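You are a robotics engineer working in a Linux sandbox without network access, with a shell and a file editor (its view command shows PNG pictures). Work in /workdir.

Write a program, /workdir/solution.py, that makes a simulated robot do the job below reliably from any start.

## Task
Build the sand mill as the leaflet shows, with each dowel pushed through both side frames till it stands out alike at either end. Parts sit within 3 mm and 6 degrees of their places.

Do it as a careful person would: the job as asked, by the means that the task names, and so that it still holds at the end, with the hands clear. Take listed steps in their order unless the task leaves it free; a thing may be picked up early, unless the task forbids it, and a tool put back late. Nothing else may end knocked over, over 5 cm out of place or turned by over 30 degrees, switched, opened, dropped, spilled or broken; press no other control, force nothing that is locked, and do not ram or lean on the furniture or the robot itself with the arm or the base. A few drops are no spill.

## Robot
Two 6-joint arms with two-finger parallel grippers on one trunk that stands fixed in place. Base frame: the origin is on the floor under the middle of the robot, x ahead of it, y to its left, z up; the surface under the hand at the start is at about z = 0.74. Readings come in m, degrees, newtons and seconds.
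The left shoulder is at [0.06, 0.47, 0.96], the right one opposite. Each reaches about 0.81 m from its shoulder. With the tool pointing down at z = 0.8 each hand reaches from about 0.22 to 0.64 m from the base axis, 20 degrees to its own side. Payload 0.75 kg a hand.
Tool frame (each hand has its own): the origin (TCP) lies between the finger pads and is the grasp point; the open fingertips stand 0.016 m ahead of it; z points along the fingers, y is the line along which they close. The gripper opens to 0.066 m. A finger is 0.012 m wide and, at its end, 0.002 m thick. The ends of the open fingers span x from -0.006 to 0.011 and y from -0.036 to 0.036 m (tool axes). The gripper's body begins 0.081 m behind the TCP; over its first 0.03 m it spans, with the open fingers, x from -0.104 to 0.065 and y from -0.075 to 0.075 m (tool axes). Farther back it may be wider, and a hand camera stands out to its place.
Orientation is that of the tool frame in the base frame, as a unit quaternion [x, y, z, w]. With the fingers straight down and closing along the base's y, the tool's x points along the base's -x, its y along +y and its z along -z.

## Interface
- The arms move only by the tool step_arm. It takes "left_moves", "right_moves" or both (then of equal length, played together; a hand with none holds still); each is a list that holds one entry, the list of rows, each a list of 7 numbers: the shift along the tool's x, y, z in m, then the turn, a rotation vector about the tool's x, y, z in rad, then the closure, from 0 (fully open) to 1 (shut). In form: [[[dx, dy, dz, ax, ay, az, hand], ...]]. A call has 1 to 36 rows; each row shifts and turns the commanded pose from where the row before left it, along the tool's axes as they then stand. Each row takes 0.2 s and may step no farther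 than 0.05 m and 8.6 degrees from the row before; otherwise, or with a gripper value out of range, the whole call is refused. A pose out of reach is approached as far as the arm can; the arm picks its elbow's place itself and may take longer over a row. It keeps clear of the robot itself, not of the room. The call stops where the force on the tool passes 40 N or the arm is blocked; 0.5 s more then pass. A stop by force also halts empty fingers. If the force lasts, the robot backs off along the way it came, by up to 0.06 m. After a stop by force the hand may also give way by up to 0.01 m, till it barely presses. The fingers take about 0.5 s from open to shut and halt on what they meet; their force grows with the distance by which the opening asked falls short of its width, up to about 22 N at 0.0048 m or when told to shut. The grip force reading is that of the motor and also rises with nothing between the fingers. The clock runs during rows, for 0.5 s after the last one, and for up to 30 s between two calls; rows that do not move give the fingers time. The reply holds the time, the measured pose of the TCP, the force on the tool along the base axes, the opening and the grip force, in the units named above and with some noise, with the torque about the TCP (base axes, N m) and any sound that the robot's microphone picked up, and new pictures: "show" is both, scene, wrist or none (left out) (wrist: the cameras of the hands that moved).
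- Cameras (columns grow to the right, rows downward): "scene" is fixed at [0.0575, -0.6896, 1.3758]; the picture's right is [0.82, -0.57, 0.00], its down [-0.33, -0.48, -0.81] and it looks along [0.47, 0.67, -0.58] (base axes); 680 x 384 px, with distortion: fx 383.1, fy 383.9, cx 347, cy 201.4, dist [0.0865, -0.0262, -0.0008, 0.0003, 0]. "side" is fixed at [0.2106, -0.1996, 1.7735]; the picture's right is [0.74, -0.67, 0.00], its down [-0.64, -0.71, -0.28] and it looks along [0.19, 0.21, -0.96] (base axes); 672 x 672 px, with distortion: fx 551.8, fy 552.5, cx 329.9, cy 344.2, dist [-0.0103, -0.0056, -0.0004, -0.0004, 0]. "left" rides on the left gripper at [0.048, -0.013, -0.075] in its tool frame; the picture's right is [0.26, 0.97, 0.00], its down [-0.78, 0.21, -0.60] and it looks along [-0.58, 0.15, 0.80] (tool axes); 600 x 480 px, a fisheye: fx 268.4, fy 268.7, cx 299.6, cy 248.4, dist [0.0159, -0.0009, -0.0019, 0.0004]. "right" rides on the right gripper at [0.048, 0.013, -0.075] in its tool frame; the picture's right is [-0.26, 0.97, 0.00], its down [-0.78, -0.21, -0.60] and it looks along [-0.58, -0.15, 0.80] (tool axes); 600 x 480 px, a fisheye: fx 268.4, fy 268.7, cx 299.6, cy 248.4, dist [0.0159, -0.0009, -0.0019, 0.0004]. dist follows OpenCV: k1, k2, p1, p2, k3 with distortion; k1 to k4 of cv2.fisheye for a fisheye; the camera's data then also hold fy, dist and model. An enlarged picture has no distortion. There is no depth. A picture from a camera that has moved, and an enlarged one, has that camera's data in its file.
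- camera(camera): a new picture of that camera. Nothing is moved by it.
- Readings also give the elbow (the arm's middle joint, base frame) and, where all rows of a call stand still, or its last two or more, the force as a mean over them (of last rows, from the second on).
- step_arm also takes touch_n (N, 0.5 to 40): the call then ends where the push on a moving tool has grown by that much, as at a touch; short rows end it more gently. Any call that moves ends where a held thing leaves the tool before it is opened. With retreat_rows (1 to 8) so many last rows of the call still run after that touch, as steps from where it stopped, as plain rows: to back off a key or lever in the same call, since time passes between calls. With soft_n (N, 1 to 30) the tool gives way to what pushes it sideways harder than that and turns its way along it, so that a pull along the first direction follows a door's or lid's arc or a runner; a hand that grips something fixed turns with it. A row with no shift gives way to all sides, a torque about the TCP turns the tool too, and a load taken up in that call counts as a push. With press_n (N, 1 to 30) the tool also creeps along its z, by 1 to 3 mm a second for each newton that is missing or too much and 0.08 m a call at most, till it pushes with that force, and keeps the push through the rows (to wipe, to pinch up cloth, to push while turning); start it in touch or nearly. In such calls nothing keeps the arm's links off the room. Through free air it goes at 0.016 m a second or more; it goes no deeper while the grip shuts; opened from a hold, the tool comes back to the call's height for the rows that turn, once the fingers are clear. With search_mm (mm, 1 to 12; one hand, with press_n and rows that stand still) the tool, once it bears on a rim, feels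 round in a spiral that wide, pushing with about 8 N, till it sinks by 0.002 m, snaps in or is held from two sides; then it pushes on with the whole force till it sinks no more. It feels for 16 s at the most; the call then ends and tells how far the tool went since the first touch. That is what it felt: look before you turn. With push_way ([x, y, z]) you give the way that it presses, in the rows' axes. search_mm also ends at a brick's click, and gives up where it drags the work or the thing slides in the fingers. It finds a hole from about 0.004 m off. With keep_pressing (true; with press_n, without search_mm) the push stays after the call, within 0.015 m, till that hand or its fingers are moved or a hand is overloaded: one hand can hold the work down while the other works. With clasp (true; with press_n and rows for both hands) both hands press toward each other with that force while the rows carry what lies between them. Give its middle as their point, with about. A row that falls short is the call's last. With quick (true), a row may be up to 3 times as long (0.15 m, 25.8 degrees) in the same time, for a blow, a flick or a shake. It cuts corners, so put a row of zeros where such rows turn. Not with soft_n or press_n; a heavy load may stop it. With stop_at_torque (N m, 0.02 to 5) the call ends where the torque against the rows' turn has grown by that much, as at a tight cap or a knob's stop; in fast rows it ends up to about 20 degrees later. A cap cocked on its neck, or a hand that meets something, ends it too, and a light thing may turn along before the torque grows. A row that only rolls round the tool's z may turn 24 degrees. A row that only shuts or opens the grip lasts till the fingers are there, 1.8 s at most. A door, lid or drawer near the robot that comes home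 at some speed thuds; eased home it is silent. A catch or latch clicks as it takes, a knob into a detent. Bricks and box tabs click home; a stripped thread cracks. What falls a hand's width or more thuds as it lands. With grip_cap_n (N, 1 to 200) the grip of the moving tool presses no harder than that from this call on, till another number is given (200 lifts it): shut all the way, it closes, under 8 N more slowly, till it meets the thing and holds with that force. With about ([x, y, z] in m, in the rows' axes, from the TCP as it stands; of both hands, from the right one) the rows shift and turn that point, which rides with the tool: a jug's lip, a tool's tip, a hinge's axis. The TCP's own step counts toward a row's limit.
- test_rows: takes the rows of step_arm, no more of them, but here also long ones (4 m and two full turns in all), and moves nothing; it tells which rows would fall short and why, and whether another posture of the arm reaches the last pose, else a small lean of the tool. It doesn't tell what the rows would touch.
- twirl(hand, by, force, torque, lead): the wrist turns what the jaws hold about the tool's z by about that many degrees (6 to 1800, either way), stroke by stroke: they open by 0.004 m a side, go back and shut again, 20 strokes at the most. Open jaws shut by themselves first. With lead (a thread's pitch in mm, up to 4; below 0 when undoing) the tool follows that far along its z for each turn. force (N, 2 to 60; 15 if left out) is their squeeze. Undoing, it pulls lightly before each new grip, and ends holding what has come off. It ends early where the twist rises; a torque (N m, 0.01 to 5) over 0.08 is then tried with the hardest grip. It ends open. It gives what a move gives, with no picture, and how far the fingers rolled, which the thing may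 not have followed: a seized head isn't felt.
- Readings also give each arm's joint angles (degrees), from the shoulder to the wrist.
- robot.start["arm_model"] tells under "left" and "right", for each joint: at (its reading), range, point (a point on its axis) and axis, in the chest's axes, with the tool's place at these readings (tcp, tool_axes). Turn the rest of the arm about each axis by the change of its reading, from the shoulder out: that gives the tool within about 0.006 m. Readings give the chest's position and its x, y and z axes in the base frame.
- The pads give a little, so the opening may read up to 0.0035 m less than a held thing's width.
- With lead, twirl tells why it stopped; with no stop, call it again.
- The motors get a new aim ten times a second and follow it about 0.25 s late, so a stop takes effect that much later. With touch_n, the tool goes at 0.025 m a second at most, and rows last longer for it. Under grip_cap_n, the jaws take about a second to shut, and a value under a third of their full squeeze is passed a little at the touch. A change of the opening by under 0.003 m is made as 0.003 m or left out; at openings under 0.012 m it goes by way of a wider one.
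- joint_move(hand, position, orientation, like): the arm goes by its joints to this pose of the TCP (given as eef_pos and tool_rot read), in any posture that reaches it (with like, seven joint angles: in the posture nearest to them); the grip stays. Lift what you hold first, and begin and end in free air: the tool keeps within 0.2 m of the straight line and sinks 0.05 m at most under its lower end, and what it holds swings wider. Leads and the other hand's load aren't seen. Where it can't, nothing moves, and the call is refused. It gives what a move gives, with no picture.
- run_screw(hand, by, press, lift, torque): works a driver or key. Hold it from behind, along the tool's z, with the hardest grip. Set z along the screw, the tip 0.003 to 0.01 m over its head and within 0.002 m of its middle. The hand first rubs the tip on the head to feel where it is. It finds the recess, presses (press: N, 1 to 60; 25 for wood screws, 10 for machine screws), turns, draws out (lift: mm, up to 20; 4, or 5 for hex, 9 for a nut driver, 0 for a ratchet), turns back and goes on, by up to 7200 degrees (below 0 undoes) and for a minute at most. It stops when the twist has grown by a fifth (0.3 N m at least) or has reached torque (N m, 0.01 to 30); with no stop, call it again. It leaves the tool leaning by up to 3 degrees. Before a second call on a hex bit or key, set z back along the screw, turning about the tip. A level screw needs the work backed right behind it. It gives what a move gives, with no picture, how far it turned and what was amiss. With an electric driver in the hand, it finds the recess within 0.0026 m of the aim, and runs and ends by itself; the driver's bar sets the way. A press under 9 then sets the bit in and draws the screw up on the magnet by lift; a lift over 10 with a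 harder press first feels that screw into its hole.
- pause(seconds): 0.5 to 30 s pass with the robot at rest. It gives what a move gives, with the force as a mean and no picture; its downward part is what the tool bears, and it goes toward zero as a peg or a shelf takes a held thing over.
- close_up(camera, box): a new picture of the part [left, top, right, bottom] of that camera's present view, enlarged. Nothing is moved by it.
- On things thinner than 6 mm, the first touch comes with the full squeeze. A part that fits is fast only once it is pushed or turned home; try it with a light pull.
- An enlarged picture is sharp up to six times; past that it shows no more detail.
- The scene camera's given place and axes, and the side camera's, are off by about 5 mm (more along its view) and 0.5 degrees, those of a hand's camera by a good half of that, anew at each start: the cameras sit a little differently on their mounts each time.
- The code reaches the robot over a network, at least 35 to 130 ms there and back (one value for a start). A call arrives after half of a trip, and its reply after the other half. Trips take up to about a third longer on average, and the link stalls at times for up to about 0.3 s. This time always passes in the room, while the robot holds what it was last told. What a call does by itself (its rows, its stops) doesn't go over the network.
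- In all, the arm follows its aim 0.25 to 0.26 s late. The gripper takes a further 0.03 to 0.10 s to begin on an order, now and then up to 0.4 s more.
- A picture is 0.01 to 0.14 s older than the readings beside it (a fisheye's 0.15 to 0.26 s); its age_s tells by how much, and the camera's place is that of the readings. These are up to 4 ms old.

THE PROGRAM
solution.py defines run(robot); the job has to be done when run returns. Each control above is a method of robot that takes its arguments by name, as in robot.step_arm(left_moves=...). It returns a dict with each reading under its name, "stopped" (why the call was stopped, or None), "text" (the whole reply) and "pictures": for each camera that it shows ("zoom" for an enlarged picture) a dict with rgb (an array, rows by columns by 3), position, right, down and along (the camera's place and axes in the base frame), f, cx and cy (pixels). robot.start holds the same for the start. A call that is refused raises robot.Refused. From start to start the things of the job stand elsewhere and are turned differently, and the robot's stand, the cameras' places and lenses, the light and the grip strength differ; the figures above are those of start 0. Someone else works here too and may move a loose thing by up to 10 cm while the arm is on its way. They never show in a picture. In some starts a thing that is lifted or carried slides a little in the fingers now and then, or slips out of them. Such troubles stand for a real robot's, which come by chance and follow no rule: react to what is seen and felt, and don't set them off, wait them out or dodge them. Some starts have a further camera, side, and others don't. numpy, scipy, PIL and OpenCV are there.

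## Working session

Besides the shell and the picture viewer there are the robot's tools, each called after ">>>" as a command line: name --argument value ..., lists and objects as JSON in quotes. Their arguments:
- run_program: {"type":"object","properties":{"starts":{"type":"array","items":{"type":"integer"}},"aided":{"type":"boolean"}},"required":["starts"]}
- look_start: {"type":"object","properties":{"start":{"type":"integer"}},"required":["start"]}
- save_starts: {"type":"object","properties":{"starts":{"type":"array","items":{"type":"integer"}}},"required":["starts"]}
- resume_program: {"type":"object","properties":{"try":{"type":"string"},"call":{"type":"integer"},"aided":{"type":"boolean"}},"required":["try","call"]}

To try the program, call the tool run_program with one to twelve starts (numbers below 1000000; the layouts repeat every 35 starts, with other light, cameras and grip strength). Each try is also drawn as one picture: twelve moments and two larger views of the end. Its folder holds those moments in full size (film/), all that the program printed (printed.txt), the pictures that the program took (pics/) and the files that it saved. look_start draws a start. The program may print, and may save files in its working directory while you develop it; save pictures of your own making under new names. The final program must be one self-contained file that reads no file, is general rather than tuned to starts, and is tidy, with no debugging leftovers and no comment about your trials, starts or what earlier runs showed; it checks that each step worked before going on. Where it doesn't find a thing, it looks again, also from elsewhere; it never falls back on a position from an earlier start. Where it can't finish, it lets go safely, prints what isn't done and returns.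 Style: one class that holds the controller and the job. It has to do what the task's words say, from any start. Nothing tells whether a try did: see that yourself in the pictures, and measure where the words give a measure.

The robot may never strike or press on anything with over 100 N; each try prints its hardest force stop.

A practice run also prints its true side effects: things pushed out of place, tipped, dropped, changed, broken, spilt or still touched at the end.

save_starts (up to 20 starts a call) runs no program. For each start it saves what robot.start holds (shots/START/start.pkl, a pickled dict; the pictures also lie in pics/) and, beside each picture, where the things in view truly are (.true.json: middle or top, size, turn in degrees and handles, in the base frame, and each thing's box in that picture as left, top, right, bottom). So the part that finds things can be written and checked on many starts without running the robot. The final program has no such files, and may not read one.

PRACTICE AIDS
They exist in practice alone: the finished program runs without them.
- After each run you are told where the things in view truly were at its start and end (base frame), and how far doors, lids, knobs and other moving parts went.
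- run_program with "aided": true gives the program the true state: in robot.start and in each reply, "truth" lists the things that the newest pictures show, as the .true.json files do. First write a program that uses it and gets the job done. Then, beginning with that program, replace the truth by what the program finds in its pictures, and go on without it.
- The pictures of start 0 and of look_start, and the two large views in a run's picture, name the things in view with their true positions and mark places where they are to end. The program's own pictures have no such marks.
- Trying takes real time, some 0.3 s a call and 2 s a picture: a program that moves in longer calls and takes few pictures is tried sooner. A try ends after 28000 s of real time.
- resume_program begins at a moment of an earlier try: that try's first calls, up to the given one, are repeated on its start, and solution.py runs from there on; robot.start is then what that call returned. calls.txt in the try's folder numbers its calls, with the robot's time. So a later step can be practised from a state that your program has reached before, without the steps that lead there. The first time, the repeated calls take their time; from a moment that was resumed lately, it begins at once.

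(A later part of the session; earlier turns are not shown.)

```bash
cd /workdir; cat src/d_holds.py src/e_core.py
```

```text
# ---------------------------------------------------------------- ways to hold the parts

ALL_ROUND = range(-165, 181, 15)
SLACK = 14


def pinches(points, closing, way, width, bite, tilts, cost=0.0, rolls=(0, 180)):
    """Holds that close along an axis on one of these points. The fingers come along the given way, or
    tilted about that axis, and their tips reach past the point by the bite."""
    axes = pose(turn=np.column_stack([np.cross(closing, way), closing, way]))
    pad = np.array([3.5, 0, 16 - bite])
    return [(shift(*point) @ axes @ about(1, tilt) @ about(2, roll) @ shift(*-pad), width, pad * MM, cost)
            for point in points for tilt in tilts for roll in rolls]


def hold_set(kind, holds, axis=None, flip=None):
    """Keeps the holds in which the hand is clear of the part. A round part has an axis; flip is an axis
    about which half a turn leaves the part as it was."""
    own = boxes_of([(SHAPES[kind], np.eye(4))])
    kept = []
    for hold in holds:
        balls = hand_balls("left", min(hold[1] + SLACK, FULL_OPENING))
        if (box_gaps(apply(hold[0], balls[:, :3]), own) - balls[:, 3]).min() > 1.5 * MM:
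            kept.append(hold)
    return dict(zip(("tool", "width", "pad", "cost"), map(np.array, zip(*kept))), axis=axis, flip=flip)


def symmetries(kind, step=10):
    holds = HOLDS[kind]
    turns = np.eye(4)[None] if holds["axis"] is None else about(holds["axis"], np.arange(0, 360, step))
    return turns if holds["flip"] is None else np.concatenate([turns, turns @ about(holds["flip"], 180)])


def wheel_holds(kind):
    return hold_set(kind, pinches([(0, 0, 22)], Y, -Z, 38, 6, [0], rolls=[0])
                    + pinches([(0, -16, 0)], X, Y, 56, 8, (0, 20, 40), 1), axis=1, flip=2)


def cup_holds(kind, height, bite):
    return hold_set(kind, pinches([(0, 0, height)], X, -Z, 54, bite, range(0, 181, 15)), axis=2)


# The dowel's first hold is the one that it is pushed in with: at its very end, the camera facing its tip.
HOLDS = {
    "base": hold_set("base", pinches([(0, 37.8, -5)], Y, -Z, 36.4, 4, range(-45, 46, 15))
                     + pinches([(-25, 37.8, -5), (25, 37.8, -5)], Y, -Z, 36.4, 4, range(-45, 46, 15), 1.5)
                     + pinches([(78.3, 0, -5)], X, -Z, 47.4, 4, range(-45, 46, 15), 1.5), flip=2),
    "tray": hold_set("tray", pinches([(0, 0, 21)], Y, -Z, 38, 5, range(-60, 61, 15))
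                     + pinches([(-32, 0, 21), (32, 0, 21)], Y, -Z, 38, 5, range(-60, 61, 30), 1)
                     + pinches([(52.7, 0, 23)], X, -Z, 2.6, 5, range(-45, 46, 15), 2)
                     + pinches([(-32, 0, 8), (32, 0, 8)], Y, Z, 38, 5, (-30, 0, 30), 1)
                     + pinches([(-32, 16, 13.5), (32, 16, 13.5)], Z, -Y, 27, 5, (-30, 0, 30), 1), flip=2),
    "frame": hold_set("frame", pinches([(-10, 0, 96)], Y, -Z, 6, 8, range(-30, 46, 15))
                      + pinches([(-42, 0, 96), (10, 0, 58)], Y, -Z, 6, 8, range(-30, 46, 15), 1)
                      + pinches([(-74, 0, 120), (74, 0, 120), (-74, 0, 60), (74, 0, 60)], Y, -Z, 6, 8, range(-90, 91, 45), 2)
                      + [hold for way in (Y, -Y) for hold in pinches([(5, 0, 51.5)], Z, way, 31, 1.5, (-20, 0, 20), 1)
                         + pinches([(74, 0, 90)], X, way, 32, 1.5, (-20, 0, 20), 2)]),
    "deck": hold_set("deck", pinches([(0, 0, 3)], Y, -Z, 54, 6, range(-45, 46, 15))
                     + pinches([(-25, 0, 3), (25, 0, 3)], Y, -Z, 54, 6, range(-45, 46, 15), 1)
                     + pinches([(-14, 22, 3), (-14, -22, 3)], Y, -Z, 10.5, 4, (-20, 0, 20), 2)
                     + [hold for way in (Z, -Z) for hold in
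                        pinches([(-28, 0, 3), (0, 0, 3), (28, 0, 3)], Y, way, 54, 1.5, (0,), 2)]),
    "dowel": hold_set("dowel", pinches([(0, -40.5, 0)], X, -Z, 10, 6.5, [57], rolls=[0])
                      + pinches([(0, 12, 0)], X, -Z, 10, 5, range(-30, 31, 15), 0.3)
                      + pinches([(0, 40, 0)], X, -Z, 10, 5, range(-30, 31, 15), 0.6)
                      + pinches([(0, 25, 0)], X, -Z, 10, 3, range(-30, 31, 15), 1), axis=1, flip=2),
    "yellow": wheel_holds("yellow"), "red": wheel_holds("red"),
    "hopper": cup_holds("hopper", 36, 6), "sieve": cup_holds("sieve", 14, 4)}


# ---------------------------------------------------------------- the controller and the job

MODEL_ERROR = spread(0.15, 0.12)
CLEARANCE, LIFT = 22 * MM, 30 * MM


class Setback(Exception):
    """A step didn't go as planned."""


class SandMill:
    def __init__(self, robot):
        self.robot = robot
        self.dice = np.random.default_rng(0)
        self.parent, self.local, self.block, self.kind = {}, {}, {}, {}
        self.cover = np.zeros((0, 0))
        self.q, self.opening, self.offsets = {}, {}, {}
        self.aim, self.closure, self.resting = {}, {}, {}
        self.extra_sag = {hand: np.zeros(6) for hand in HANDS}
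        self.extra_band = {hand: np.zeros(6) for hand in HANDS}
        self.shoulder, self.table_tone = {}, {}
        start = robot.start
        for hand in HANDS:
            picture = start["pictures"][hand]
            axes = Rotation.from_matrix(np.array([picture[k] for k in ("right", "down", "along")]).T).as_matrix()
            shoulder = np.add(start["chest position"], start["arm_model"][hand]["point"][1])
            self.shoulder[hand], self.offsets[hand] = shoulder, np.zeros(6)
            self.add(hand + " stand", None, pose(shoulder), spread(4, 0.4))
            self.add(hand + " arm", hand + " stand", np.eye(4), np.diag(([0.5, 0.5, 0.5, 2, 1.5, 2] * np.array(DEG)) ** 2))
            self.add(hand, hand + " arm", np.eye(4), spread(0.35, 0.1))
            self.q[hand] = self.posture(start, hand)
            mount = inv(pose(shoulder) @ forward(self.q[hand])) @ pose(picture["position"], axes)
            self.add(hand + " camera", hand, mount, spread((2.5, 2.5, 3.5), 0.35))
            self.aim[hand], self.closure[hand], self.resting[hand] = None, 0.0, True
        self.take(start)

    # ------------------------------------------------------------ what is known
    # Stands, arms, hands, cameras and parts form a tree of poses. Each has six numbers in the filter:
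    # a small motion in its own axes or, for an arm, the errors of its six joints.

    def add(self, name, parent, T, doubt, kind=None):
        if name not in self.block:
            self.block[name] = slice(len(self.cover), len(self.cover) + 6)
            self.cover = np.pad(self.cover, (0, 6))
        block = self.block[name]
        self.cover[block], self.cover[:, block] = 0, 0
        self.cover[block, block] = doubt
        self.parent[name], self.local[name] = parent, T
        if kind:
            self.kind[name] = kind

    def place(self, name):
        return np.eye(4) if name is None else self.place(self.parent[name]) @ self.local[name]

    def rates(self, name, seen_from=None):
        """How the pose of one thing, seen from another, changes with the numbers in the filter."""
        if name is None:
            return np.zeros((6, len(self.cover)))
        rates = adjoint(inv(self.local[name])) @ self.rates(self.parent[name])
        rates[:, self.block[name]] = jacobian(self.q[name[:-4]]) if name.endswith(" arm") else np.eye(6)
        if seen_from:
            rates -= adjoint(inv(self.place(name)) @ self.place(seen_from)) @ self.rates(seen_from)
        return rates

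    def doubt(self, name, seen_from=None):
        rates = self.rates(name, seen_from)
        return rates @ self.cover @ rates.T

    def loosen(self, name, doubt):
        self.cover[self.block[name], self.block[name]] += doubt

    def learn(self, rates, matrix, vector):
        """Takes in a measurement, given as an information matrix and vector."""
        across = self.cover @ rates.T
        gain = across @ np.linalg.inv(np.eye(len(rates)) + matrix @ rates @ across)
        self.cover = self.cover - gain @ matrix @ across.T
        self.cover = (self.cover + self.cover.T) / 2
        change = gain @ vector
        for name, block in self.block.items():
            if name.endswith(" arm"):
                self.offsets[name[:-4]] += change[block]
                self.local[name] = forward(self.q[name[:-4]] + self.offsets[name[:-4]])
            else:
                self.local[name] = self.local[name] @ exp(change[block])

    def attach(self, name, parent):
        """From now on the part moves with that parent."""
        change = np.eye(len(self.cover))
        change[self.block[name]] = self.rates(name, parent)
        self.local[name], self.parent[name] = inv(self.place(parent)) @ self.place(name), parent
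        self.cover = change @ self.cover @ change.T

    def held(self, hand):
        return next((name for name in self.kind if self.parent[name] == hand), None)

    def carried_by(self, name, carrier):
        return name is not None and (name == carrier or self.carried_by(self.parent[name], carrier))

    def posture(self, reply, hand):
        """The joint angles, made finer with the reading of the tool's pose."""
        q = np.delete(reply[hand + "_joint angles"], 2) * JOINT_SIGNS[hand] * DEG
        read = pose(reply[hand + "_eef_pos"] - self.shoulder[hand],
                    Rotation.from_quat(reply[hand + "_tool_rot"]).as_matrix())
        rates = jacobian(q)
        weighted = rates.T @ np.linalg.inv(spread(0.1, 0.04))
        return q + np.linalg.solve(weighted @ rates + np.eye(6) / (0.035 * DEG) ** 2,
                                   weighted @ log(inv(forward(q)) @ read))

    def take(self, reply):
        """Takes in the readings. What is left of an arm's error fades as the arm moves on."""
        self.reply = reply
        for hand in HANDS:
            q, block = self.posture(reply, hand), self.block[hand]
            keep = np.exp(-np.abs(q - self.q[hand]).sum() / 0.8)
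            self.cover[block] *= keep
            self.cover[:, block] *= keep
            self.loosen(hand, (1 - keep ** 2) * spread(0.35, 0.1) + spread(0.05, 0.015))
            self.local[hand] = exp(keep * log(self.local[hand]))
            self.local[hand + " arm"] = forward(q + self.offsets[hand])
            self.q[hand], self.opening[hand] = q, reply[hand + "_opening"] / MM

    def joints(self, hand, T):
        """The joint readings at which the tool truly has that pose."""
        return backward(inv(self.place(hand + " stand")) @ T @ inv(self.local[hand])) - self.offsets[hand]

    def tool(self, hand, q):
        return self.place(hand + " stand") @ forward(q + self.offsets[hand]) @ self.local[hand]

    # ------------------------------------------------------------ moving the arms

    def aims(self, hand, path, way):
        """The poses to ask for, so that the soft joints come to these postures going that way."""
        sag, band = servo_slack(path)
        return forward(path - sag + self.extra_sag[hand] + way * (band + self.extra_band[hand]))

    def anchor(self, hand):
        """Sets the commanded pose anew where it isn't known, at the place where the arm is."""
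        aim = self.aims(hand, self.q[hand], 0)
        self.take(self.robot.joint_move(hand=hand, position=(aim[:3, 3] + self.shoulder[hand]).tolist(),
                                        orientation=Rotation.from_matrix(aim[:3, :3]).as_quat().tolist()))
        self.aim[hand], self.resting[hand] = aim, True

    def send(self, aims, **options):
        """Plays poses for one or both hands. An arm that has none is asked to stay where it is."""
        count = max(len(poses) for poses in aims.values())
        moves = {}
        for hand in HANDS:
            if hand not in aims and self.resting[hand]:
                continue
            if self.aim[hand] is None:
                self.anchor(hand)
            poses = aims[hand] if hand in aims else self.aims(hand, self.q[hand][None], 0)
            poses = np.concatenate([self.aim[hand][None], poses, np.repeat(poses[-1:], count - len(poses), 0)])
            moves[hand + "_moves"] = [np.c_[log(inv(poses[:-1]) @ poses[1:]), [self.closure[hand]] * count].tolist()]
            self.aim[hand], self.resting[hand] = poses[-1], hand not in aims
        self.take(self.robot.step_arm(**moves, **options))
        if self.reply["stopped"]:
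            self.aim = dict.fromkeys(HANDS)
            self.resting = dict.fromkeys(HANDS, True)
            raise Setback(f"the arm stopped: {self.reply['stopped']}")

    def follow(self, hand, path, speed=1.0, beyond=0, **options):
        """Runs from the present posture along a path of postures, starting and ending softly."""
        path = np.vstack([self.q[hand], path])
        lengths = pace(path, speed)
        if lengths[-1] > 30:
            path = resample(path, lengths, np.linspace(0, lengths[-1], 81))
            self.follow(hand, path[1:41], speed, **options)
            return self.follow(hand, path[41:], speed, beyond, **options)
        ramp = 1 + int(np.ceil(min(2.5, np.sqrt(lengths[-1]))))
        rate = np.convolve(np.ones(int(np.ceil(lengths[-1] + 1e-6))), np.ones(ramp))
        rows = resample(path, lengths, np.r_[0, np.cumsum(rate)] / rate.sum() * lengths[-1])
        way = np.clip(np.diff(rows, axis=0) * (rate.sum() / rate)[:, None] / (0.08 * DEG), -1, 1)
        self.send({hand: self.aims(hand, rows[1:] + beyond, way)[[*range(len(way)), -1]]}, **options)
        return way[-1]

    def line(self, hand, T, speed=1.0, **options):
        path = self.joints(hand, straight(self.place(hand), T, 12))
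        if not np.isfinite(path).all() or np.abs(np.diff(path, axis=0)).max() > 25 * DEG:
            raise Setback("a straight move leads out of reach")
        return self.follow(hand, path[1:], speed, **options)

    def trim(self, hand, T, speed=0.3):
        """A short move through free air, which also tells how the joints trail their aims."""
        way = self.line(hand, T, speed)
        miss = np.clip(self.joints(hand, T) - self.q[hand], -0.5 * DEG, 0.5 * DEG) * (np.abs(way) > 0.9)
        self.extra_sag[hand] += 0.35 * miss
        self.extra_band[hand] = np.clip(self.extra_band[hand] + 0.2 * miss * way, -0.1 * DEG, 0.3 * DEG)

    def set_opening(self, hand, opening, rows=2):
        self.closure[hand] = float(np.clip(1 - opening / FULL_OPENING, 0, 1))
        self.send({hand: np.repeat(self.aims(hand, self.q[hand][None], 0), rows, 0)})
        self.resting[hand] = True
```

```bash
cd /workdir; cat src/f_sight.py src/g_plan.py; cat dev/build.py dev/lib.py dev/truth.py
```

```text
    # ------------------------------------------------------------ looking

    def arm_shapes(self, hand):
        """The fingers, the palm and the links of an arm, each with its pose."""
        stand = self.place(hand + " stand")
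        turns, elbow = chain(self.q[hand] + self.offsets[hand])[:2]
        return hand_shapes(hand, self.place(hand), self.opening[hand]) + [
            (LINK, stand @ pose(elbow, turns[2])), (LINK, stand @ pose(turn=turns[1]))]

    def screens(self, hand, camera, but=()):
        """All that may hide something from a hand's camera at that pose."""
        back, own = inv(camera), self.local[hand + " camera"]
        bodies = [(FINGERS[s]["solids"], inv(own) @ shift(y=s * self.opening[hand] / 2), 2 * MM) for s in (1, -1)]
        bodies += [(form["solids"], back @ T, 2 * MM) for form, T in self.arm_shapes(OTHER[hand])]
        return bodies + [(SHAPES[kind]["solids"], back @ self.place(name), 0.3 * MM)
                         for name, kind in self.kind.items() if name not in but]

    def develop(self, hand, picture):
        tone = tones(picture["rgb"])
        if hand not in self.table_tone:
            self.table_tone[hand] = table_tone(picture, tone, self.place(hand + " camera"))
        exposure = np.float32([0, 0, 0 if picture.get("model") == "fisheye" else 0.2])
        return dict(picture, hand=hand, tone=tone - self.table_tone[hand] + exposure)

    def match(self, picture, name):
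        """Measures a part in a picture just taken. True if it is there, False if not, None if out of sight."""
        camera = picture["hand"] + " camera"
        guess, doubt = inv(self.place(camera)) @ self.place(name), self.doubt(name, camera) + MODEL_ERROR
        screens = self.screens(picture["hand"], self.place(camera), but=[name])
        found = fit(picture, SHAPES[self.kind[name]], guess, doubt, screens)
        self.last_fit = found
        if found is None or found["count"] < 20:
            return None
        step = log(inv(guess) @ found["pose"])
        found["surprise"] = step @ np.linalg.solve(doubt, step)
        if found["share"] < 0.35 or found["surprise"] > 25:
            return False
        blur = np.linalg.inv(np.eye(6) + found["matrix"] @ MODEL_ERROR)
        self.learn(self.rates(name, camera), blur @ found["matrix"], blur @ (found["vector"] + found["matrix"] @ step))
        return True

    # ------------------------------------------------------------ finding room

    def obstacles(self, hand=None, but=()):
        """Boxes around all that stands on the table and, for a hand, around the other arm and its load."""
        shapes = [(FURNITURE, np.eye(4))] + (self.arm_shapes(OTHER[hand]) if hand else [])
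        return boxes_of(shapes + [(SHAPES[kind], self.place(name)) for name, kind in self.kind.items() if name not in but
                                  and (self.parent[name] not in HANDS or self.parent[name] == OTHER.get(hand))])

    def gaps(self, hand, q, boxes, opening=None):
        """For each posture, how near the arm comes to the boxes: as it is now, or empty and opened so far."""
        balls, load = hand_balls(hand, self.opening[hand] if opening is None else opening), self.held(hand)
        if load and opening is None:
            points = apply(self.local[load], SHAPES[self.kind[load]]["points"])
            balls = np.vstack([balls, np.c_[points, np.zeros(len(points))]])
        _, elbow, wrist, T = chain(q + self.offsets[hand])
        forearm = elbow[..., None, :] + np.linspace(0, 0.85, 6)[:, None] * (wrist - elbow)[..., None, :]
        points = apply(self.place(hand + " stand"), np.concatenate([apply(T, balls[:, :3]), forearm], -2))
        return (box_gaps(points, boxes) - np.r_[balls[:, 3], [0.04] * 6]).min(-1)

    def route(self, hand, goal):
        """Postures to go by, so that the arm keeps its distance all the way; None if none are found."""
        boxes, ends = self.obstacles(hand), np.array([self.q[hand], goal])
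        tools, room = self.tool(hand, ends), self.gaps(hand, ends, boxes)
        near = [shift(z=up) @ tools @ shift(z=-back) for up, back in ((40, 0), (90, 0), (150, 0), (0, 50), (50, 70))]
        mixed = ends[0] + self.dice.choice([0, 0.5, 1], (60, 1)) * (ends[1] - ends[0])
        mixed[:, 1] -= self.dice.uniform(5, 50, 60) * DEG
        mixed[15:] += self.dice.normal(0, 1, (45, 6)) * [20, 5, 15, 15, 15, 30] * DEG
        nodes = np.vstack([self.joints(hand, np.concatenate(near)), mixed, self.parked(hand)])
        nodes = nodes[np.isfinite(strain(nodes))]
        nodes = np.vstack([ends, nodes[self.gaps(hand, nodes, boxes) > min(CLEARANCE, room.min() + 8 * MM)]])
        costs = (np.abs(nodes - nodes[:, None]) * [3, 3, 2, 1, 1, 1]).max(-1) + 0.5
        checked = set()
        for _ in range(300):
            lengths, before = dijkstra(costs, indices=1, return_predecessors=True)
            if np.isinf(lengths[0]):
                break
            stops = [0]
            while stops[-1] != 1:
                stops.append(before[stops[-1]])
            for a, b in zip(stops, stops[1:]):
                if (a, b) not in checked:
                    path = between(nodes[a], nodes[b], int(costs[a, b] * 12))
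                    apart = norm((self.tool(hand, path)[:, None] - tools)[..., :3, :] @ [0.05, 0.05, 0.05, 1])
                    if (self.gaps(hand, path, boxes) < (room - 2 * MM + 0.15 * apart).min(1).clip(max=CLEARANCE)).any():
                        costs[a, b] = costs[b, a] = np.inf
                        break
                    checked.add((a, b))
            else:
                return nodes[stops[1:]]
        return None

    def parked(self, hand):
        return np.array([15 * SIDE[hand], -45, 115, 0, 75, 0]) * DEG

    def efforts(self, hand, tools, widths, extra, boxes, away):
        """The cost of working at each tool pose: with open fingers from behind, and laden along `away`."""
        backs = tools @ shift(z=-np.array([0, 20, 60]).reshape((3,) + (1,) * (tools.ndim - 2)))
        q = self.joints(hand, np.concatenate([backs, (pose(backing(tools, away)) @ tools)[None]]))
        cost = strain(q).mean(0) + extra + 0.6 * (1 + tools[..., 2, 2])
        cost[~(np.abs(q - q[0]).max((0, -1)) < 40 * DEG) | (backs[2, ..., 2, 3] < TABLE_TOP + 0.02)] = np.inf
        cost[cost > np.sort(cost, None)[:1500][-1]] = np.inf
        widths = np.broadcast_to(widths, cost.shape)
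        for width in np.unique(widths[np.isfinite(cost)]):
            some = np.isfinite(cost) & (widths == width)
            gap = self.gaps(hand, q[:3, some], boxes, min(width + SLACK, FULL_OPENING)).min(0)
            cost[some] += np.where(gap > 0.5 * MM, 2 * np.maximum(1 - gap / (6 * MM), 0) ** 2, np.inf)
        return cost

    def worth(self, name, targets, away, hands=HANDS, extra=0):
        """For each hand and hold, the cost of putting the part at the best of these targets."""
        kind = self.kind[name]
        holds, boxes = HOLDS[kind], self.obstacles(but=[name])
        tools = targets[:, None, None] @ symmetries(kind)[:, None] @ holds["tool"]
        extra = np.reshape(extra, (-1, 1, 1)) + holds["cost"]
        return {hand: self.efforts(hand, tools, holds["width"], extra + (0 if hand in hands else np.inf), boxes, away)
                .min((0, 1)) for hand in HANDS}

    def passes(self, kind, giver, tool, width, value):
        """The cost of each hold (symmetry by hold) for the hand that takes over from one at that tool pose."""
        holds, boxes = HOLDS[kind], boxes_of(hand_shapes(giver, tool, width + SLACK))
        tools = symmetries(kind, 15)[:, None] @ holds["tool"]
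        cost = np.zeros(tools.shape[:2]) + value + holds["cost"]
        for j in np.flatnonzero(np.isfinite(value)):
            balls = hand_balls(OTHER[giver], min(holds["width"][j] + SLACK, FULL_OPENING))
            gap = (box_gaps(apply(tools[:, j], balls[:, :3]), boxes) - balls[:, 3]).min(-1)
            cost[:, j] += np.where(gap > 12 * MM, 4 + 2 * np.maximum(1 - gap / 0.05, 0), np.inf)
        return cost

    def with_passes(self, kind, value, rounds):
        """The worth of each hold if the part may be passed from hand to hand first."""
        holds = HOLDS[kind]
        for _ in range(rounds):
            value = {hand: np.minimum(value[hand], [self.passes(kind, hand, tool, width, value[OTHER[hand]]).min()
                                                    for tool, width in zip(holds["tool"], holds["width"])])
                     for hand in HANDS}
        return value

    def best_grasp(self, name, value, hands):
        """The cost, the hand, the hold and the tool's pose (in the part's axes), and how far that is askew."""
        kind = self.kind[name]
        holds, boxes = HOLDS[kind], self.obstacles()
        best = (np.inf, None, None, None, None)
        for skew in range(0, 37, 6):
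            if best[0] < skew / 3 + min(value[hand].min() for hand in hands):
                break
            reaches = holds["width"] / 2 * np.sin(skew * DEG) < 16.5 - holds["pad"][:, 2] / MM
            penalty = np.where(reaches, skew / 3, np.inf)
            askew = pose(holds["pad"]) @ about(0, sorted({skew, -skew}))[:, None] @ pose(-holds["pad"])
            grasps = (symmetries(kind)[:, None] @ holds["tool"])[:, None] @ askew
            for hand in hands:
                cost = self.efforts(hand, self.place(name) @ grasps, holds["width"], value[hand] + penalty, boxes, LIFT * Z)
                i, k, j = np.unravel_index(cost.argmin(), cost.shape)
                if cost[i, k, j] < best[0]:
                    best = (cost[i, k, j], hand, j, grasps[i, k, j], askew[k, j])
        return best
"""build.py [extra dev file]: concatenates src/*.py (and an experiment that overrides run) into solution.py"""
import sys,glob
s=''.join(open(f).read() for f in sorted(glob.glob('/workdir/src/*.py')))
for f in sys.argv[1:]: s+='\n\n'+open(f).read()
open('/workdir/solution.py','w').write(s)
compile(s,'solution.py','exec');print(len(s.splitlines()),'lines')
import sys,glob,pickle,time
sys.path.insert(0,'/workdir/dev');sys.path.insert(0,'/workdir')
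open('/workdir/tmp/all.py','w').write(''.join(open(_f).read() for _f in sorted(glob.glob('/workdir/src/*.py'))))
exec(compile(open('/workdir/tmp/all.py').read(),'/workdir/tmp/all.py','exec'))
np.set_printoptions(precision=4,suppress=True,linewidth=200)
from mont import mont
def cam_T(p): return pose(p['position'],Rotation.from_matrix(np.array([p['right'],p['down'],p['along']]).T).as_matrix())
def mmdeg(T): return np.round(log(T)/np.r_[[MM]*3,[DEG]*3],2)
def draw(pic,items,scale=2,crop=True):
    im=cv2.resize(pic['rgb'][:,:,::-1],None,fx=scale,fy=scale,interpolation=cv2.INTER_CUBIC);al=[]
    for sh,T,hide in items:
        m=marks(pic,sh,T,hide,10000)
        if m is None: continue
        for u,n in zip(m['pixel'],m['normal']):
            c=(u+.5)*scale-.5;t=np.array([-n[1],n[0]])*2
            cv2.line(im,tuple(((c-t)*16).astype(int)),tuple(((c+t)*16).astype(int)),(255,0,255),1,cv2.LINE_AA,4);al.append(c)
    if crop and al:
        a=np.maximum(np.min(al,0)-30,0).astype(int);b=(np.max(al,0)+30).astype(int);im=im[a[1]:b[1],a[0]:b[0]]
    return im
exec(open('/workdir/dev/truth.py').read())
from tools_layout import things as layout_things
class FakeRobot:
    def __init__(s,start): s.start=start
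def set_q(m,q,opening):
    for h in HANDS:
        block=m.block[h];keep=np.exp(-np.abs(q[h]-m.q[h]).sum()/0.8)
        m.cover[block]*=keep;m.cover[:,block]*=keep
        m.loosen(h,(1-keep**2)*spread(.35,.1)+spread(.05,.015));m.local[h]=exp(keep*log(m.local[h]))
        m.local[h+' arm']=forward(q[h]+m.offsets[h]);m.q[h]=q[h];m.opening[h]=opening[h]
def fake(s):
    m=SandMill(FakeRobot(pickle.load(open(f'/workdir/shots/{s}/start.pkl','rb'))));n={}
    for kind,T in true_parts(layout_things(s)):
        n[kind]=n.get(kind,0)+1
        m.add(kind+(f' {n[kind]}' if kind in('frame','dowel','red') else ''),None,T,spread(.5,.5),kind)
    return m
TRUE_KINDS={'mill base':('base',9),'catch tray':('tray',-13.5),'side frame':('frame',-78),'paddle wheel':('red',0),'dowel':('dowel',0),'top deck':('deck',-3),
 'sand hopper':('hopper',-22),'sand sieve':('sieve',-10.5),'frame rack':('rack',-9),'wheel cradle':('cradle',-5),'dowel rest':('rest',-8),'deck rest':('prop',-6)}
def true_parts(things):
    out=[];seen=set()
    for t in things:
        key=(t['name'],tuple(t['centre']))
        if key in seen or t['name'] not in TRUE_KINDS: continue
        seen.add(key);kind,dz=TRUE_KINDS[t['name']]
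        if kind not in SHAPES: continue
        T=pose(t['centre'])@about(2,t['yaw'])@shift(z=dz)
        if kind in('tray','hopper','sieve','rack','cradle','rest','prop') and abs(T[2,3]-.74)<.002: T[2,3]=.74
        out.append((kind,T))
    return out
```

View /workdir/tmp/leaflet.png

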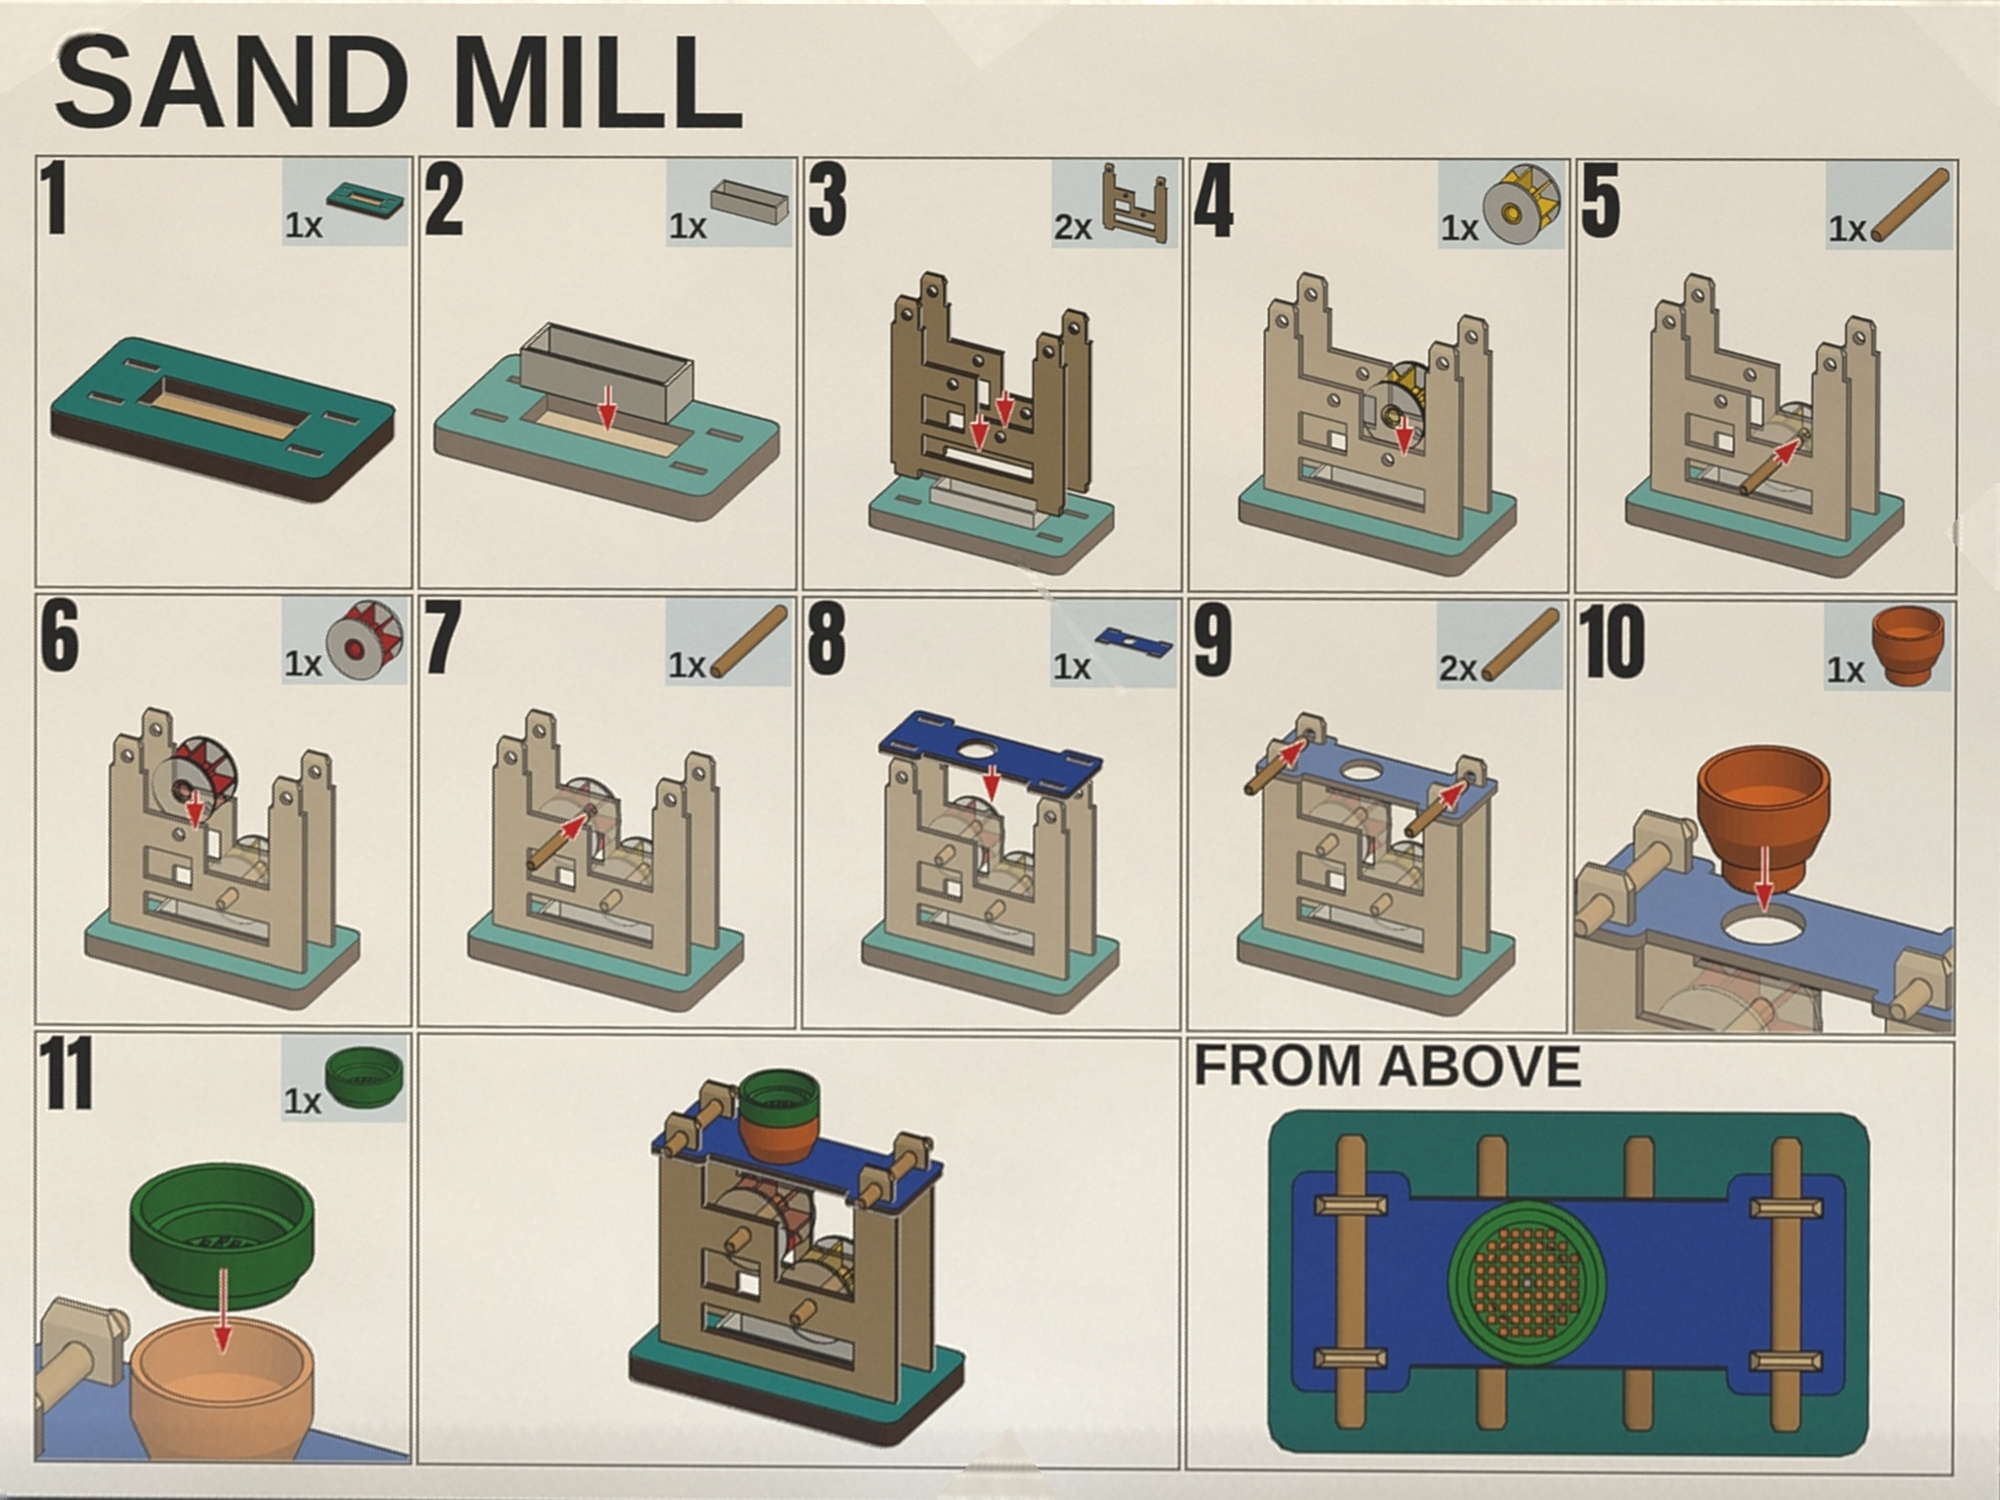

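View /workdir/tmp/layouts.png

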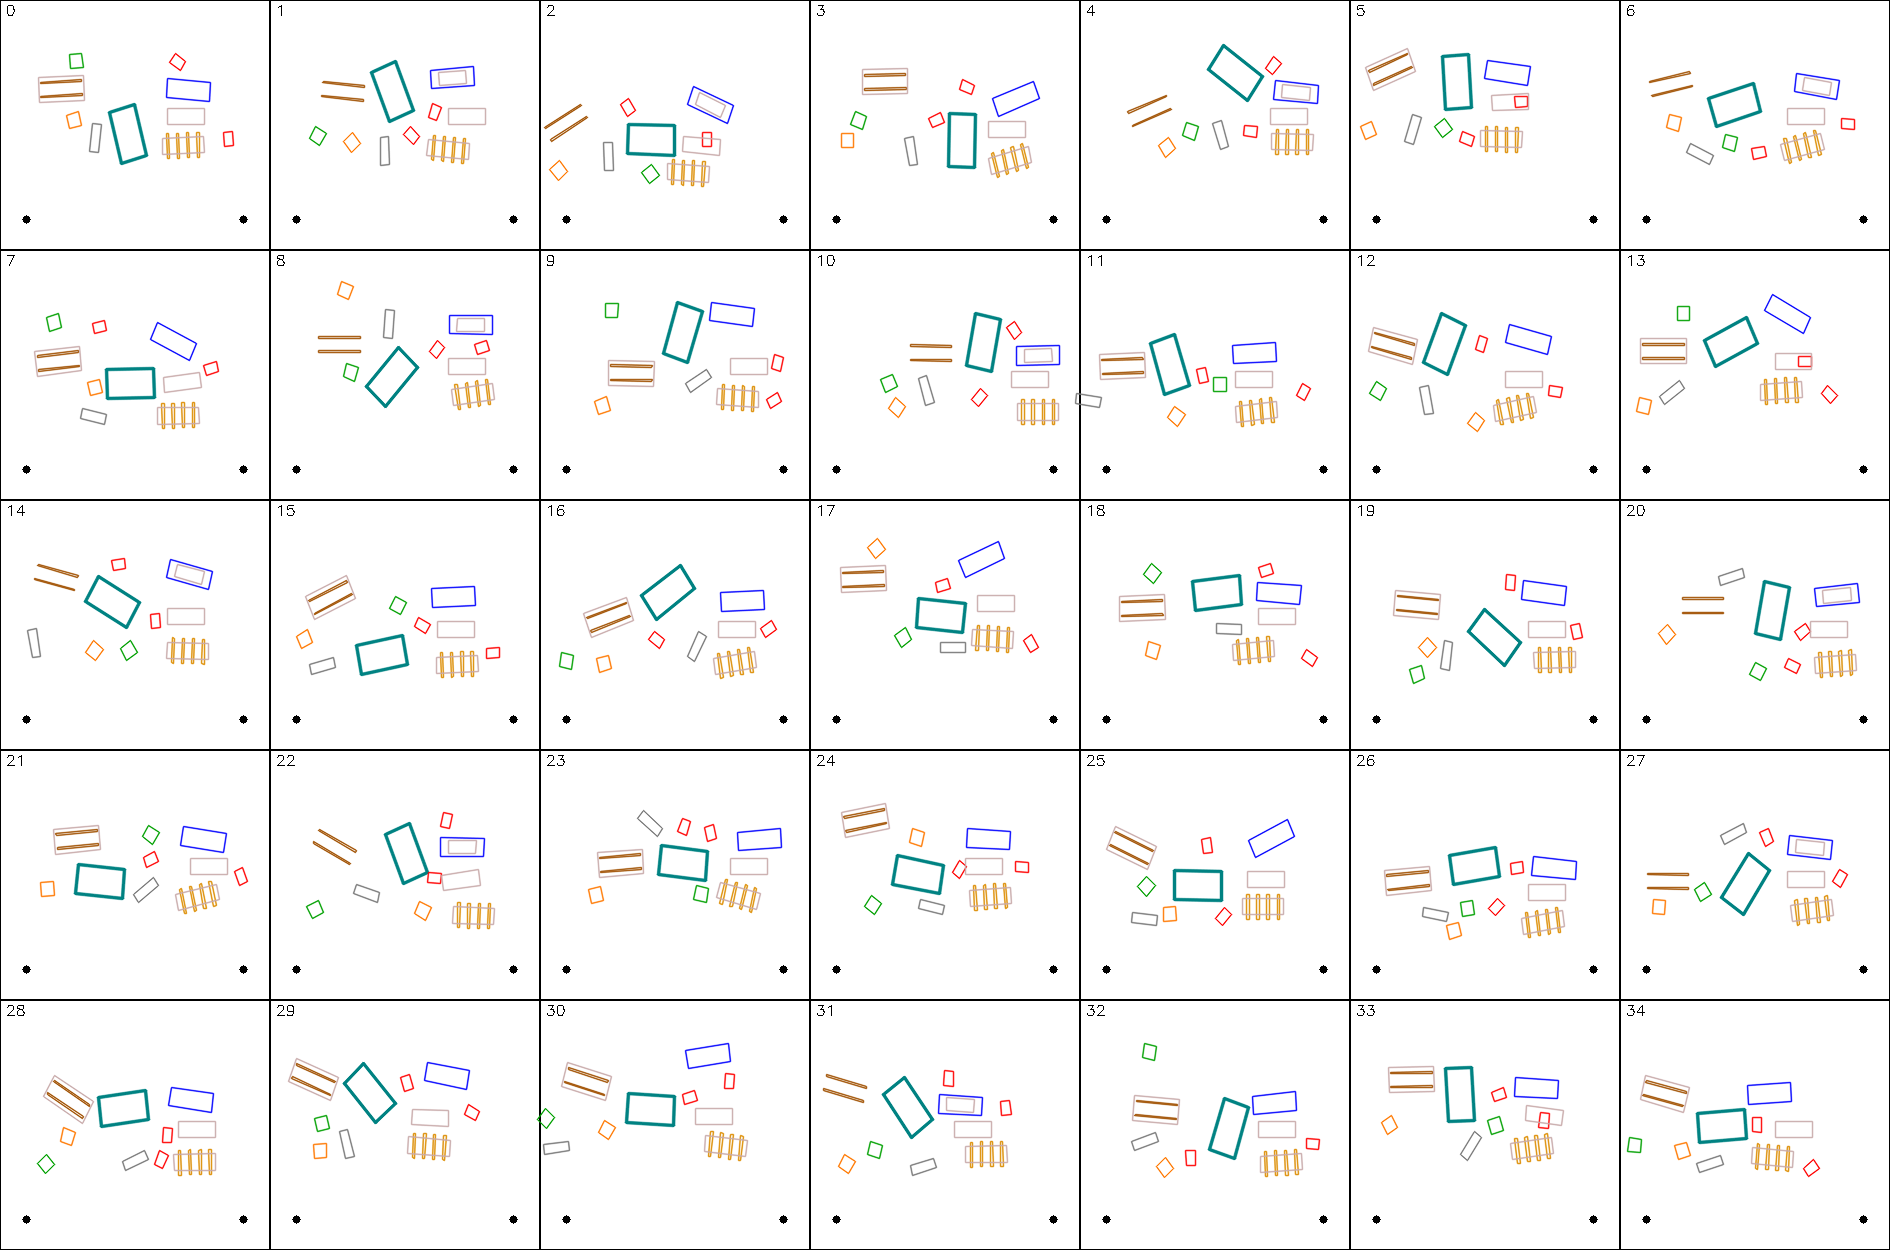

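```bash
cd /workdir; cat tmp/p3.py; cat tmp/p1.py; cat tools_layout.py; cat dev/x_survey.py; cat dev/mont.py; nproc; free -g; ls runs | tail -20
```

```text
exec(open('/workdir/dev/lib.py').read())
for s,n in((17,'deck'),(20,'tray'),(23,'tray'),(30,'deck'),(5,'deck'),(9,'deck')):
    m=fake(s);r=m.best_grasp(n,{h:HOLDS[m.kind[n]]['cost'] for h in HANDS},HANDS);print(s,n,r[:3],r[4] is not None and mmdeg(r[4])[3:])
m=SandMill(FakeRobot(pickle.load(open(f'/workdir/shots/0/start.pkl','rb'))))
def steps(B):
    for n in list(m.kind): m.kind.pop(n)
    out=[]
    def put(n,k,T): m.add(n,None,B@T,spread(1,1),k)
    def W(n,k,T,away,hand,only=None):
        put(n,k,T);v=m.worth(n,(B@T)[None],away,[hand])[hand];out.append(v.min() if only is None else v[only].min())
    put('base','base',np.eye(4));put('f1','frame',shift(y=25));W('f2','frame',shift(y=-25),.05*Z,'left')
    W('y','yellow',shift(25,0,55),.07*Z,'right',[0]);W('d1','dowel',shift(25,0,55),.11*B[:3,1],'left',[0])
    W('r','red',shift(-25,0,95),.07*Z,'right',[0])
    W('deck','deck',shift(z=140),.05*Z,'right');W('p1','dowel',shift(74,0,152),.11*B[:3,1],'left',[0]);W('p2','dowel',shift(-74,0,152),.11*B[:3,1],'left',[0])
    W('h','hopper',shift(-14,0,134),.04*Z,'left');W('s','sieve',shift(-14,0,171),.04*Z,'left')
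    return out
if __name__=='__main__':
    print(np.round(steps(pose((.38,0,.758))),1))
    R={}
    for yaw in(-60,-30,0,30,60,90,120,150,180,210):
        print('yaw',yaw)
        for x in(.28,.34,.40,.46,.52):
            row=[]
            for y in(.25,.18,.11,.04,-.03,-.1,-.17):
                c=R[x,y,yaw]=steps(pose((x,y,.758))@about(2,yaw));row.append(f'{sum(c):5.1f}' if np.isfinite(sum(c)) else ' '+''.join('fydrDppHS'[i] for i in np.flatnonzero(np.isinf(c)))[:4].rjust(4))
            print(x,*row)
    pickle.dump(R,open('/workdir/tmp/map.pkl','wb'))
t0=__import__('time').time()
exec(open('/workdir/dev/lib.py').read())
print('import',time.time()-t0,{k:len(v['tool']) for k,v in HOLDS.items()})
print(HOLDS['dowel']['tool'][0]);print(forward(fake(0).parked('left')))
for s in range(35):
    m=fake(s);out=[];t0=time.time()
    for name,kind in m.kind.items():
        if kind not in HOLDS: continue
        r=[m.best_grasp(name,{h:HOLDS[kind]['cost'] for h in HANDS},[h])[0] for h in HANDS]
        out.append(f"{name[:2]} "+'/'.join('-' if np.isinf(x) else f'{x:.1f}' for x in r))
    print(s,*out,f'{time.time()-t0:.1f}s',sep='  ')
import json,glob,pickle,numpy as np,cv2
def things(s):
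    th={}
    for f in glob.glob(f'shots/{s}/pics/*.true.json'):
        for t in json.load(open(f))['things']:
            th.setdefault((t['name'],tuple(t['centre'])),t)
    return list(th.values())
if __name__=='__main__':
    col={'mill base':(130,130,0),'catch tray':(120,120,120),'side frame':(0,80,160),'paddle wheel':(0,0,255),'dowel':(0,140,220),'top deck':(255,0,0),'sand hopper':(0,120,255),'sand sieve':(0,160,0)}
    W=np.full((5*250,7*270,3),255,np.uint8)
    names=set()
    for s in range(35):
        ox,oy=(s%7)*270,(s//7)*250
        def P(x,y): return (int(ox+135-y*230),int(oy+235-x*260))
        cv2.rectangle(W,(ox,oy),(ox+269,oy+249),(0,0,0),1)
        cv2.putText(W,str(s),(ox+5,oy+15),0,0.5,(0,0,0))
        for y in(.47,-.47): cv2.circle(W,P(.06,y),4,(0,0,0),-1)
        for t in things(s):
            names.add((t['name'],tuple(t['size'])))
            a=np.radians(t['yaw']);R=np.array([[np.cos(a),-np.sin(a)],[np.sin(a),np.cos(a)]])
            pts=[np.array(t['centre'][:2])+R@np.array([i*t['size'][0]/2,j*t['size'][1]/2]) for i,j in((1,1),(1,-1),(-1,-1),(-1,1))]
            cv2.polylines(W,[np.array([P(*p) for p in pts])],True,col.get(t['name'],(170,170,200)),2 if t['name']=='mill base' else 1,cv2.LINE_AA)
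    cv2.imwrite('tmp/layouts.png',W)
    print(names)
    for s in range(35):
        print(s,[(t['centre'],t['yaw']) for t in things(s) if t['name']=='mill base'],[(t['centre'],t['yaw'],t['tilt']) for t in things(s) if t['name']=='paddle wheel'],[(t['centre'],t['yaw']) for t in things(s) if t['name']=='side frame'])
def run(robot):
    import pickle
    m=SandMill(robot);L=[];T0=robot.start['truth']
    def go(h,T):
        q=m.joints(h,T);assert np.isfinite(strain(q)),np.degrees(q)
        m.follow(h,between(m.q[h],q,20)[1:])
    def snap(h):
        p=dict(robot.camera(camera=h)['pictures'][h]);p.update(hand=h,q=dict(m.q),opening=dict(m.opening));L.append(p)
    for h in HANDS:
        T=m.place(h).copy();T[2,3]=max(T[2,3],1.06);m.line(h,T)
    park={h:pose((.25,.52*SIDE[h],1.12))@pointing(0,20,180) for h in HANDS}
    go('right',park['right'])
    for h in HANDS:
        s=SIDE[h]
        for (x,y,z),(az,tilt,roll) in(((.36,.06,1.08),(0,12,180)),((.36,.06,1.10),(0,42,180)),((.38,.36,1.10),(-10,42,180)),((.36,.36,1.08),(-10,12,180))):
            go(h,pose((x,y*s,z))@pointing(az*s,tilt,roll));snap(h)
        go(h,park[h])
    errs=[]
    h='right';T=pose((.4,-.3,1.0))@pointing(30,10,150);go(h,T)
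    for k in range(10):
        G=T@exp(m.dice.normal(0,1,6)*np.r_[[.002]*3,[.01]*3]);m.trim(h,G);errs.append(log(inv(G)@m.place(h))/np.r_[[MM]*3,[DEG]*3])
    print(np.round(np.sqrt(np.mean(np.square(errs[3:]),0)),2),np.round(m.extra_sag[h]/DEG,2),np.round(m.extra_band[h]/DEG,2))
    start={k:v for k,v in robot.start.items()};start['pictures']={h:start['pictures'][h] for h in HANDS}
    pickle.dump(dict(start=start,pics=L,truth=T0+m.reply['truth']),open('log.pkl','wb'))
import sys,cv2,numpy as np,glob
def mont(ims,cols,out,cell=None,gamma=1):
    ims=[cv2.imread(i) if isinstance(i,str) else i for i in ims]
    if cell: ims=[cv2.resize(i,None,fx=cell/max(i.shape[:2]),fy=cell/max(i.shape[:2]),interpolation=cv2.INTER_AREA if cell<max(i.shape[:2]) else cv2.INTER_CUBIC) for i in ims]
    h=max(i.shape[0] for i in ims);w=max(i.shape[1] for i in ims)
    W=np.zeros((h*-(-len(ims)//cols),w*cols,3),np.uint8)
    for k,i in enumerate(ims): W[k//cols*h:k//cols*h+i.shape[0],k%cols*w:k%cols*w+i.shape[1]]=i
    if gamma!=1: W=(255*(W/255.)**gamma).astype(np.uint8)
    cv2.imwrite(out,W)
def rundir(a):
    n,*s=a.split(':');return glob.glob(f'/workdir/runs/{int(n):03d}_start{s[0] if s else "*"}')[0]
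if __name__=='__main__':
    run=rundir(sys.argv[1])
    al=[f for f in sorted(glob.glob(f'{run}/pics/*.png')) if '/000_' not in f];fs=[al[int(n)] for n in sys.argv[2].split(',')]
    mont(fs,int(sys.argv[3]),'/workdir/tmp/a.png',int(sys.argv[4]) if len(sys.argv)>4 else None,float(sys.argv[5]) if len(sys.argv)>5 else 1)
2
               total        used        free      shared  buff/cache   available
Mem:               3           0           3           0           0           3
Swap:              0           0           0
009_start19
009_start7
010_start0
010_start19
011_start0
012_start0
013_start0
014_start0
015_start0
015_start1
015_start10
015_start11
015_start2
015_start3
015_start4
015_start5
015_start6
015_start7
015_start8
015_start9
```

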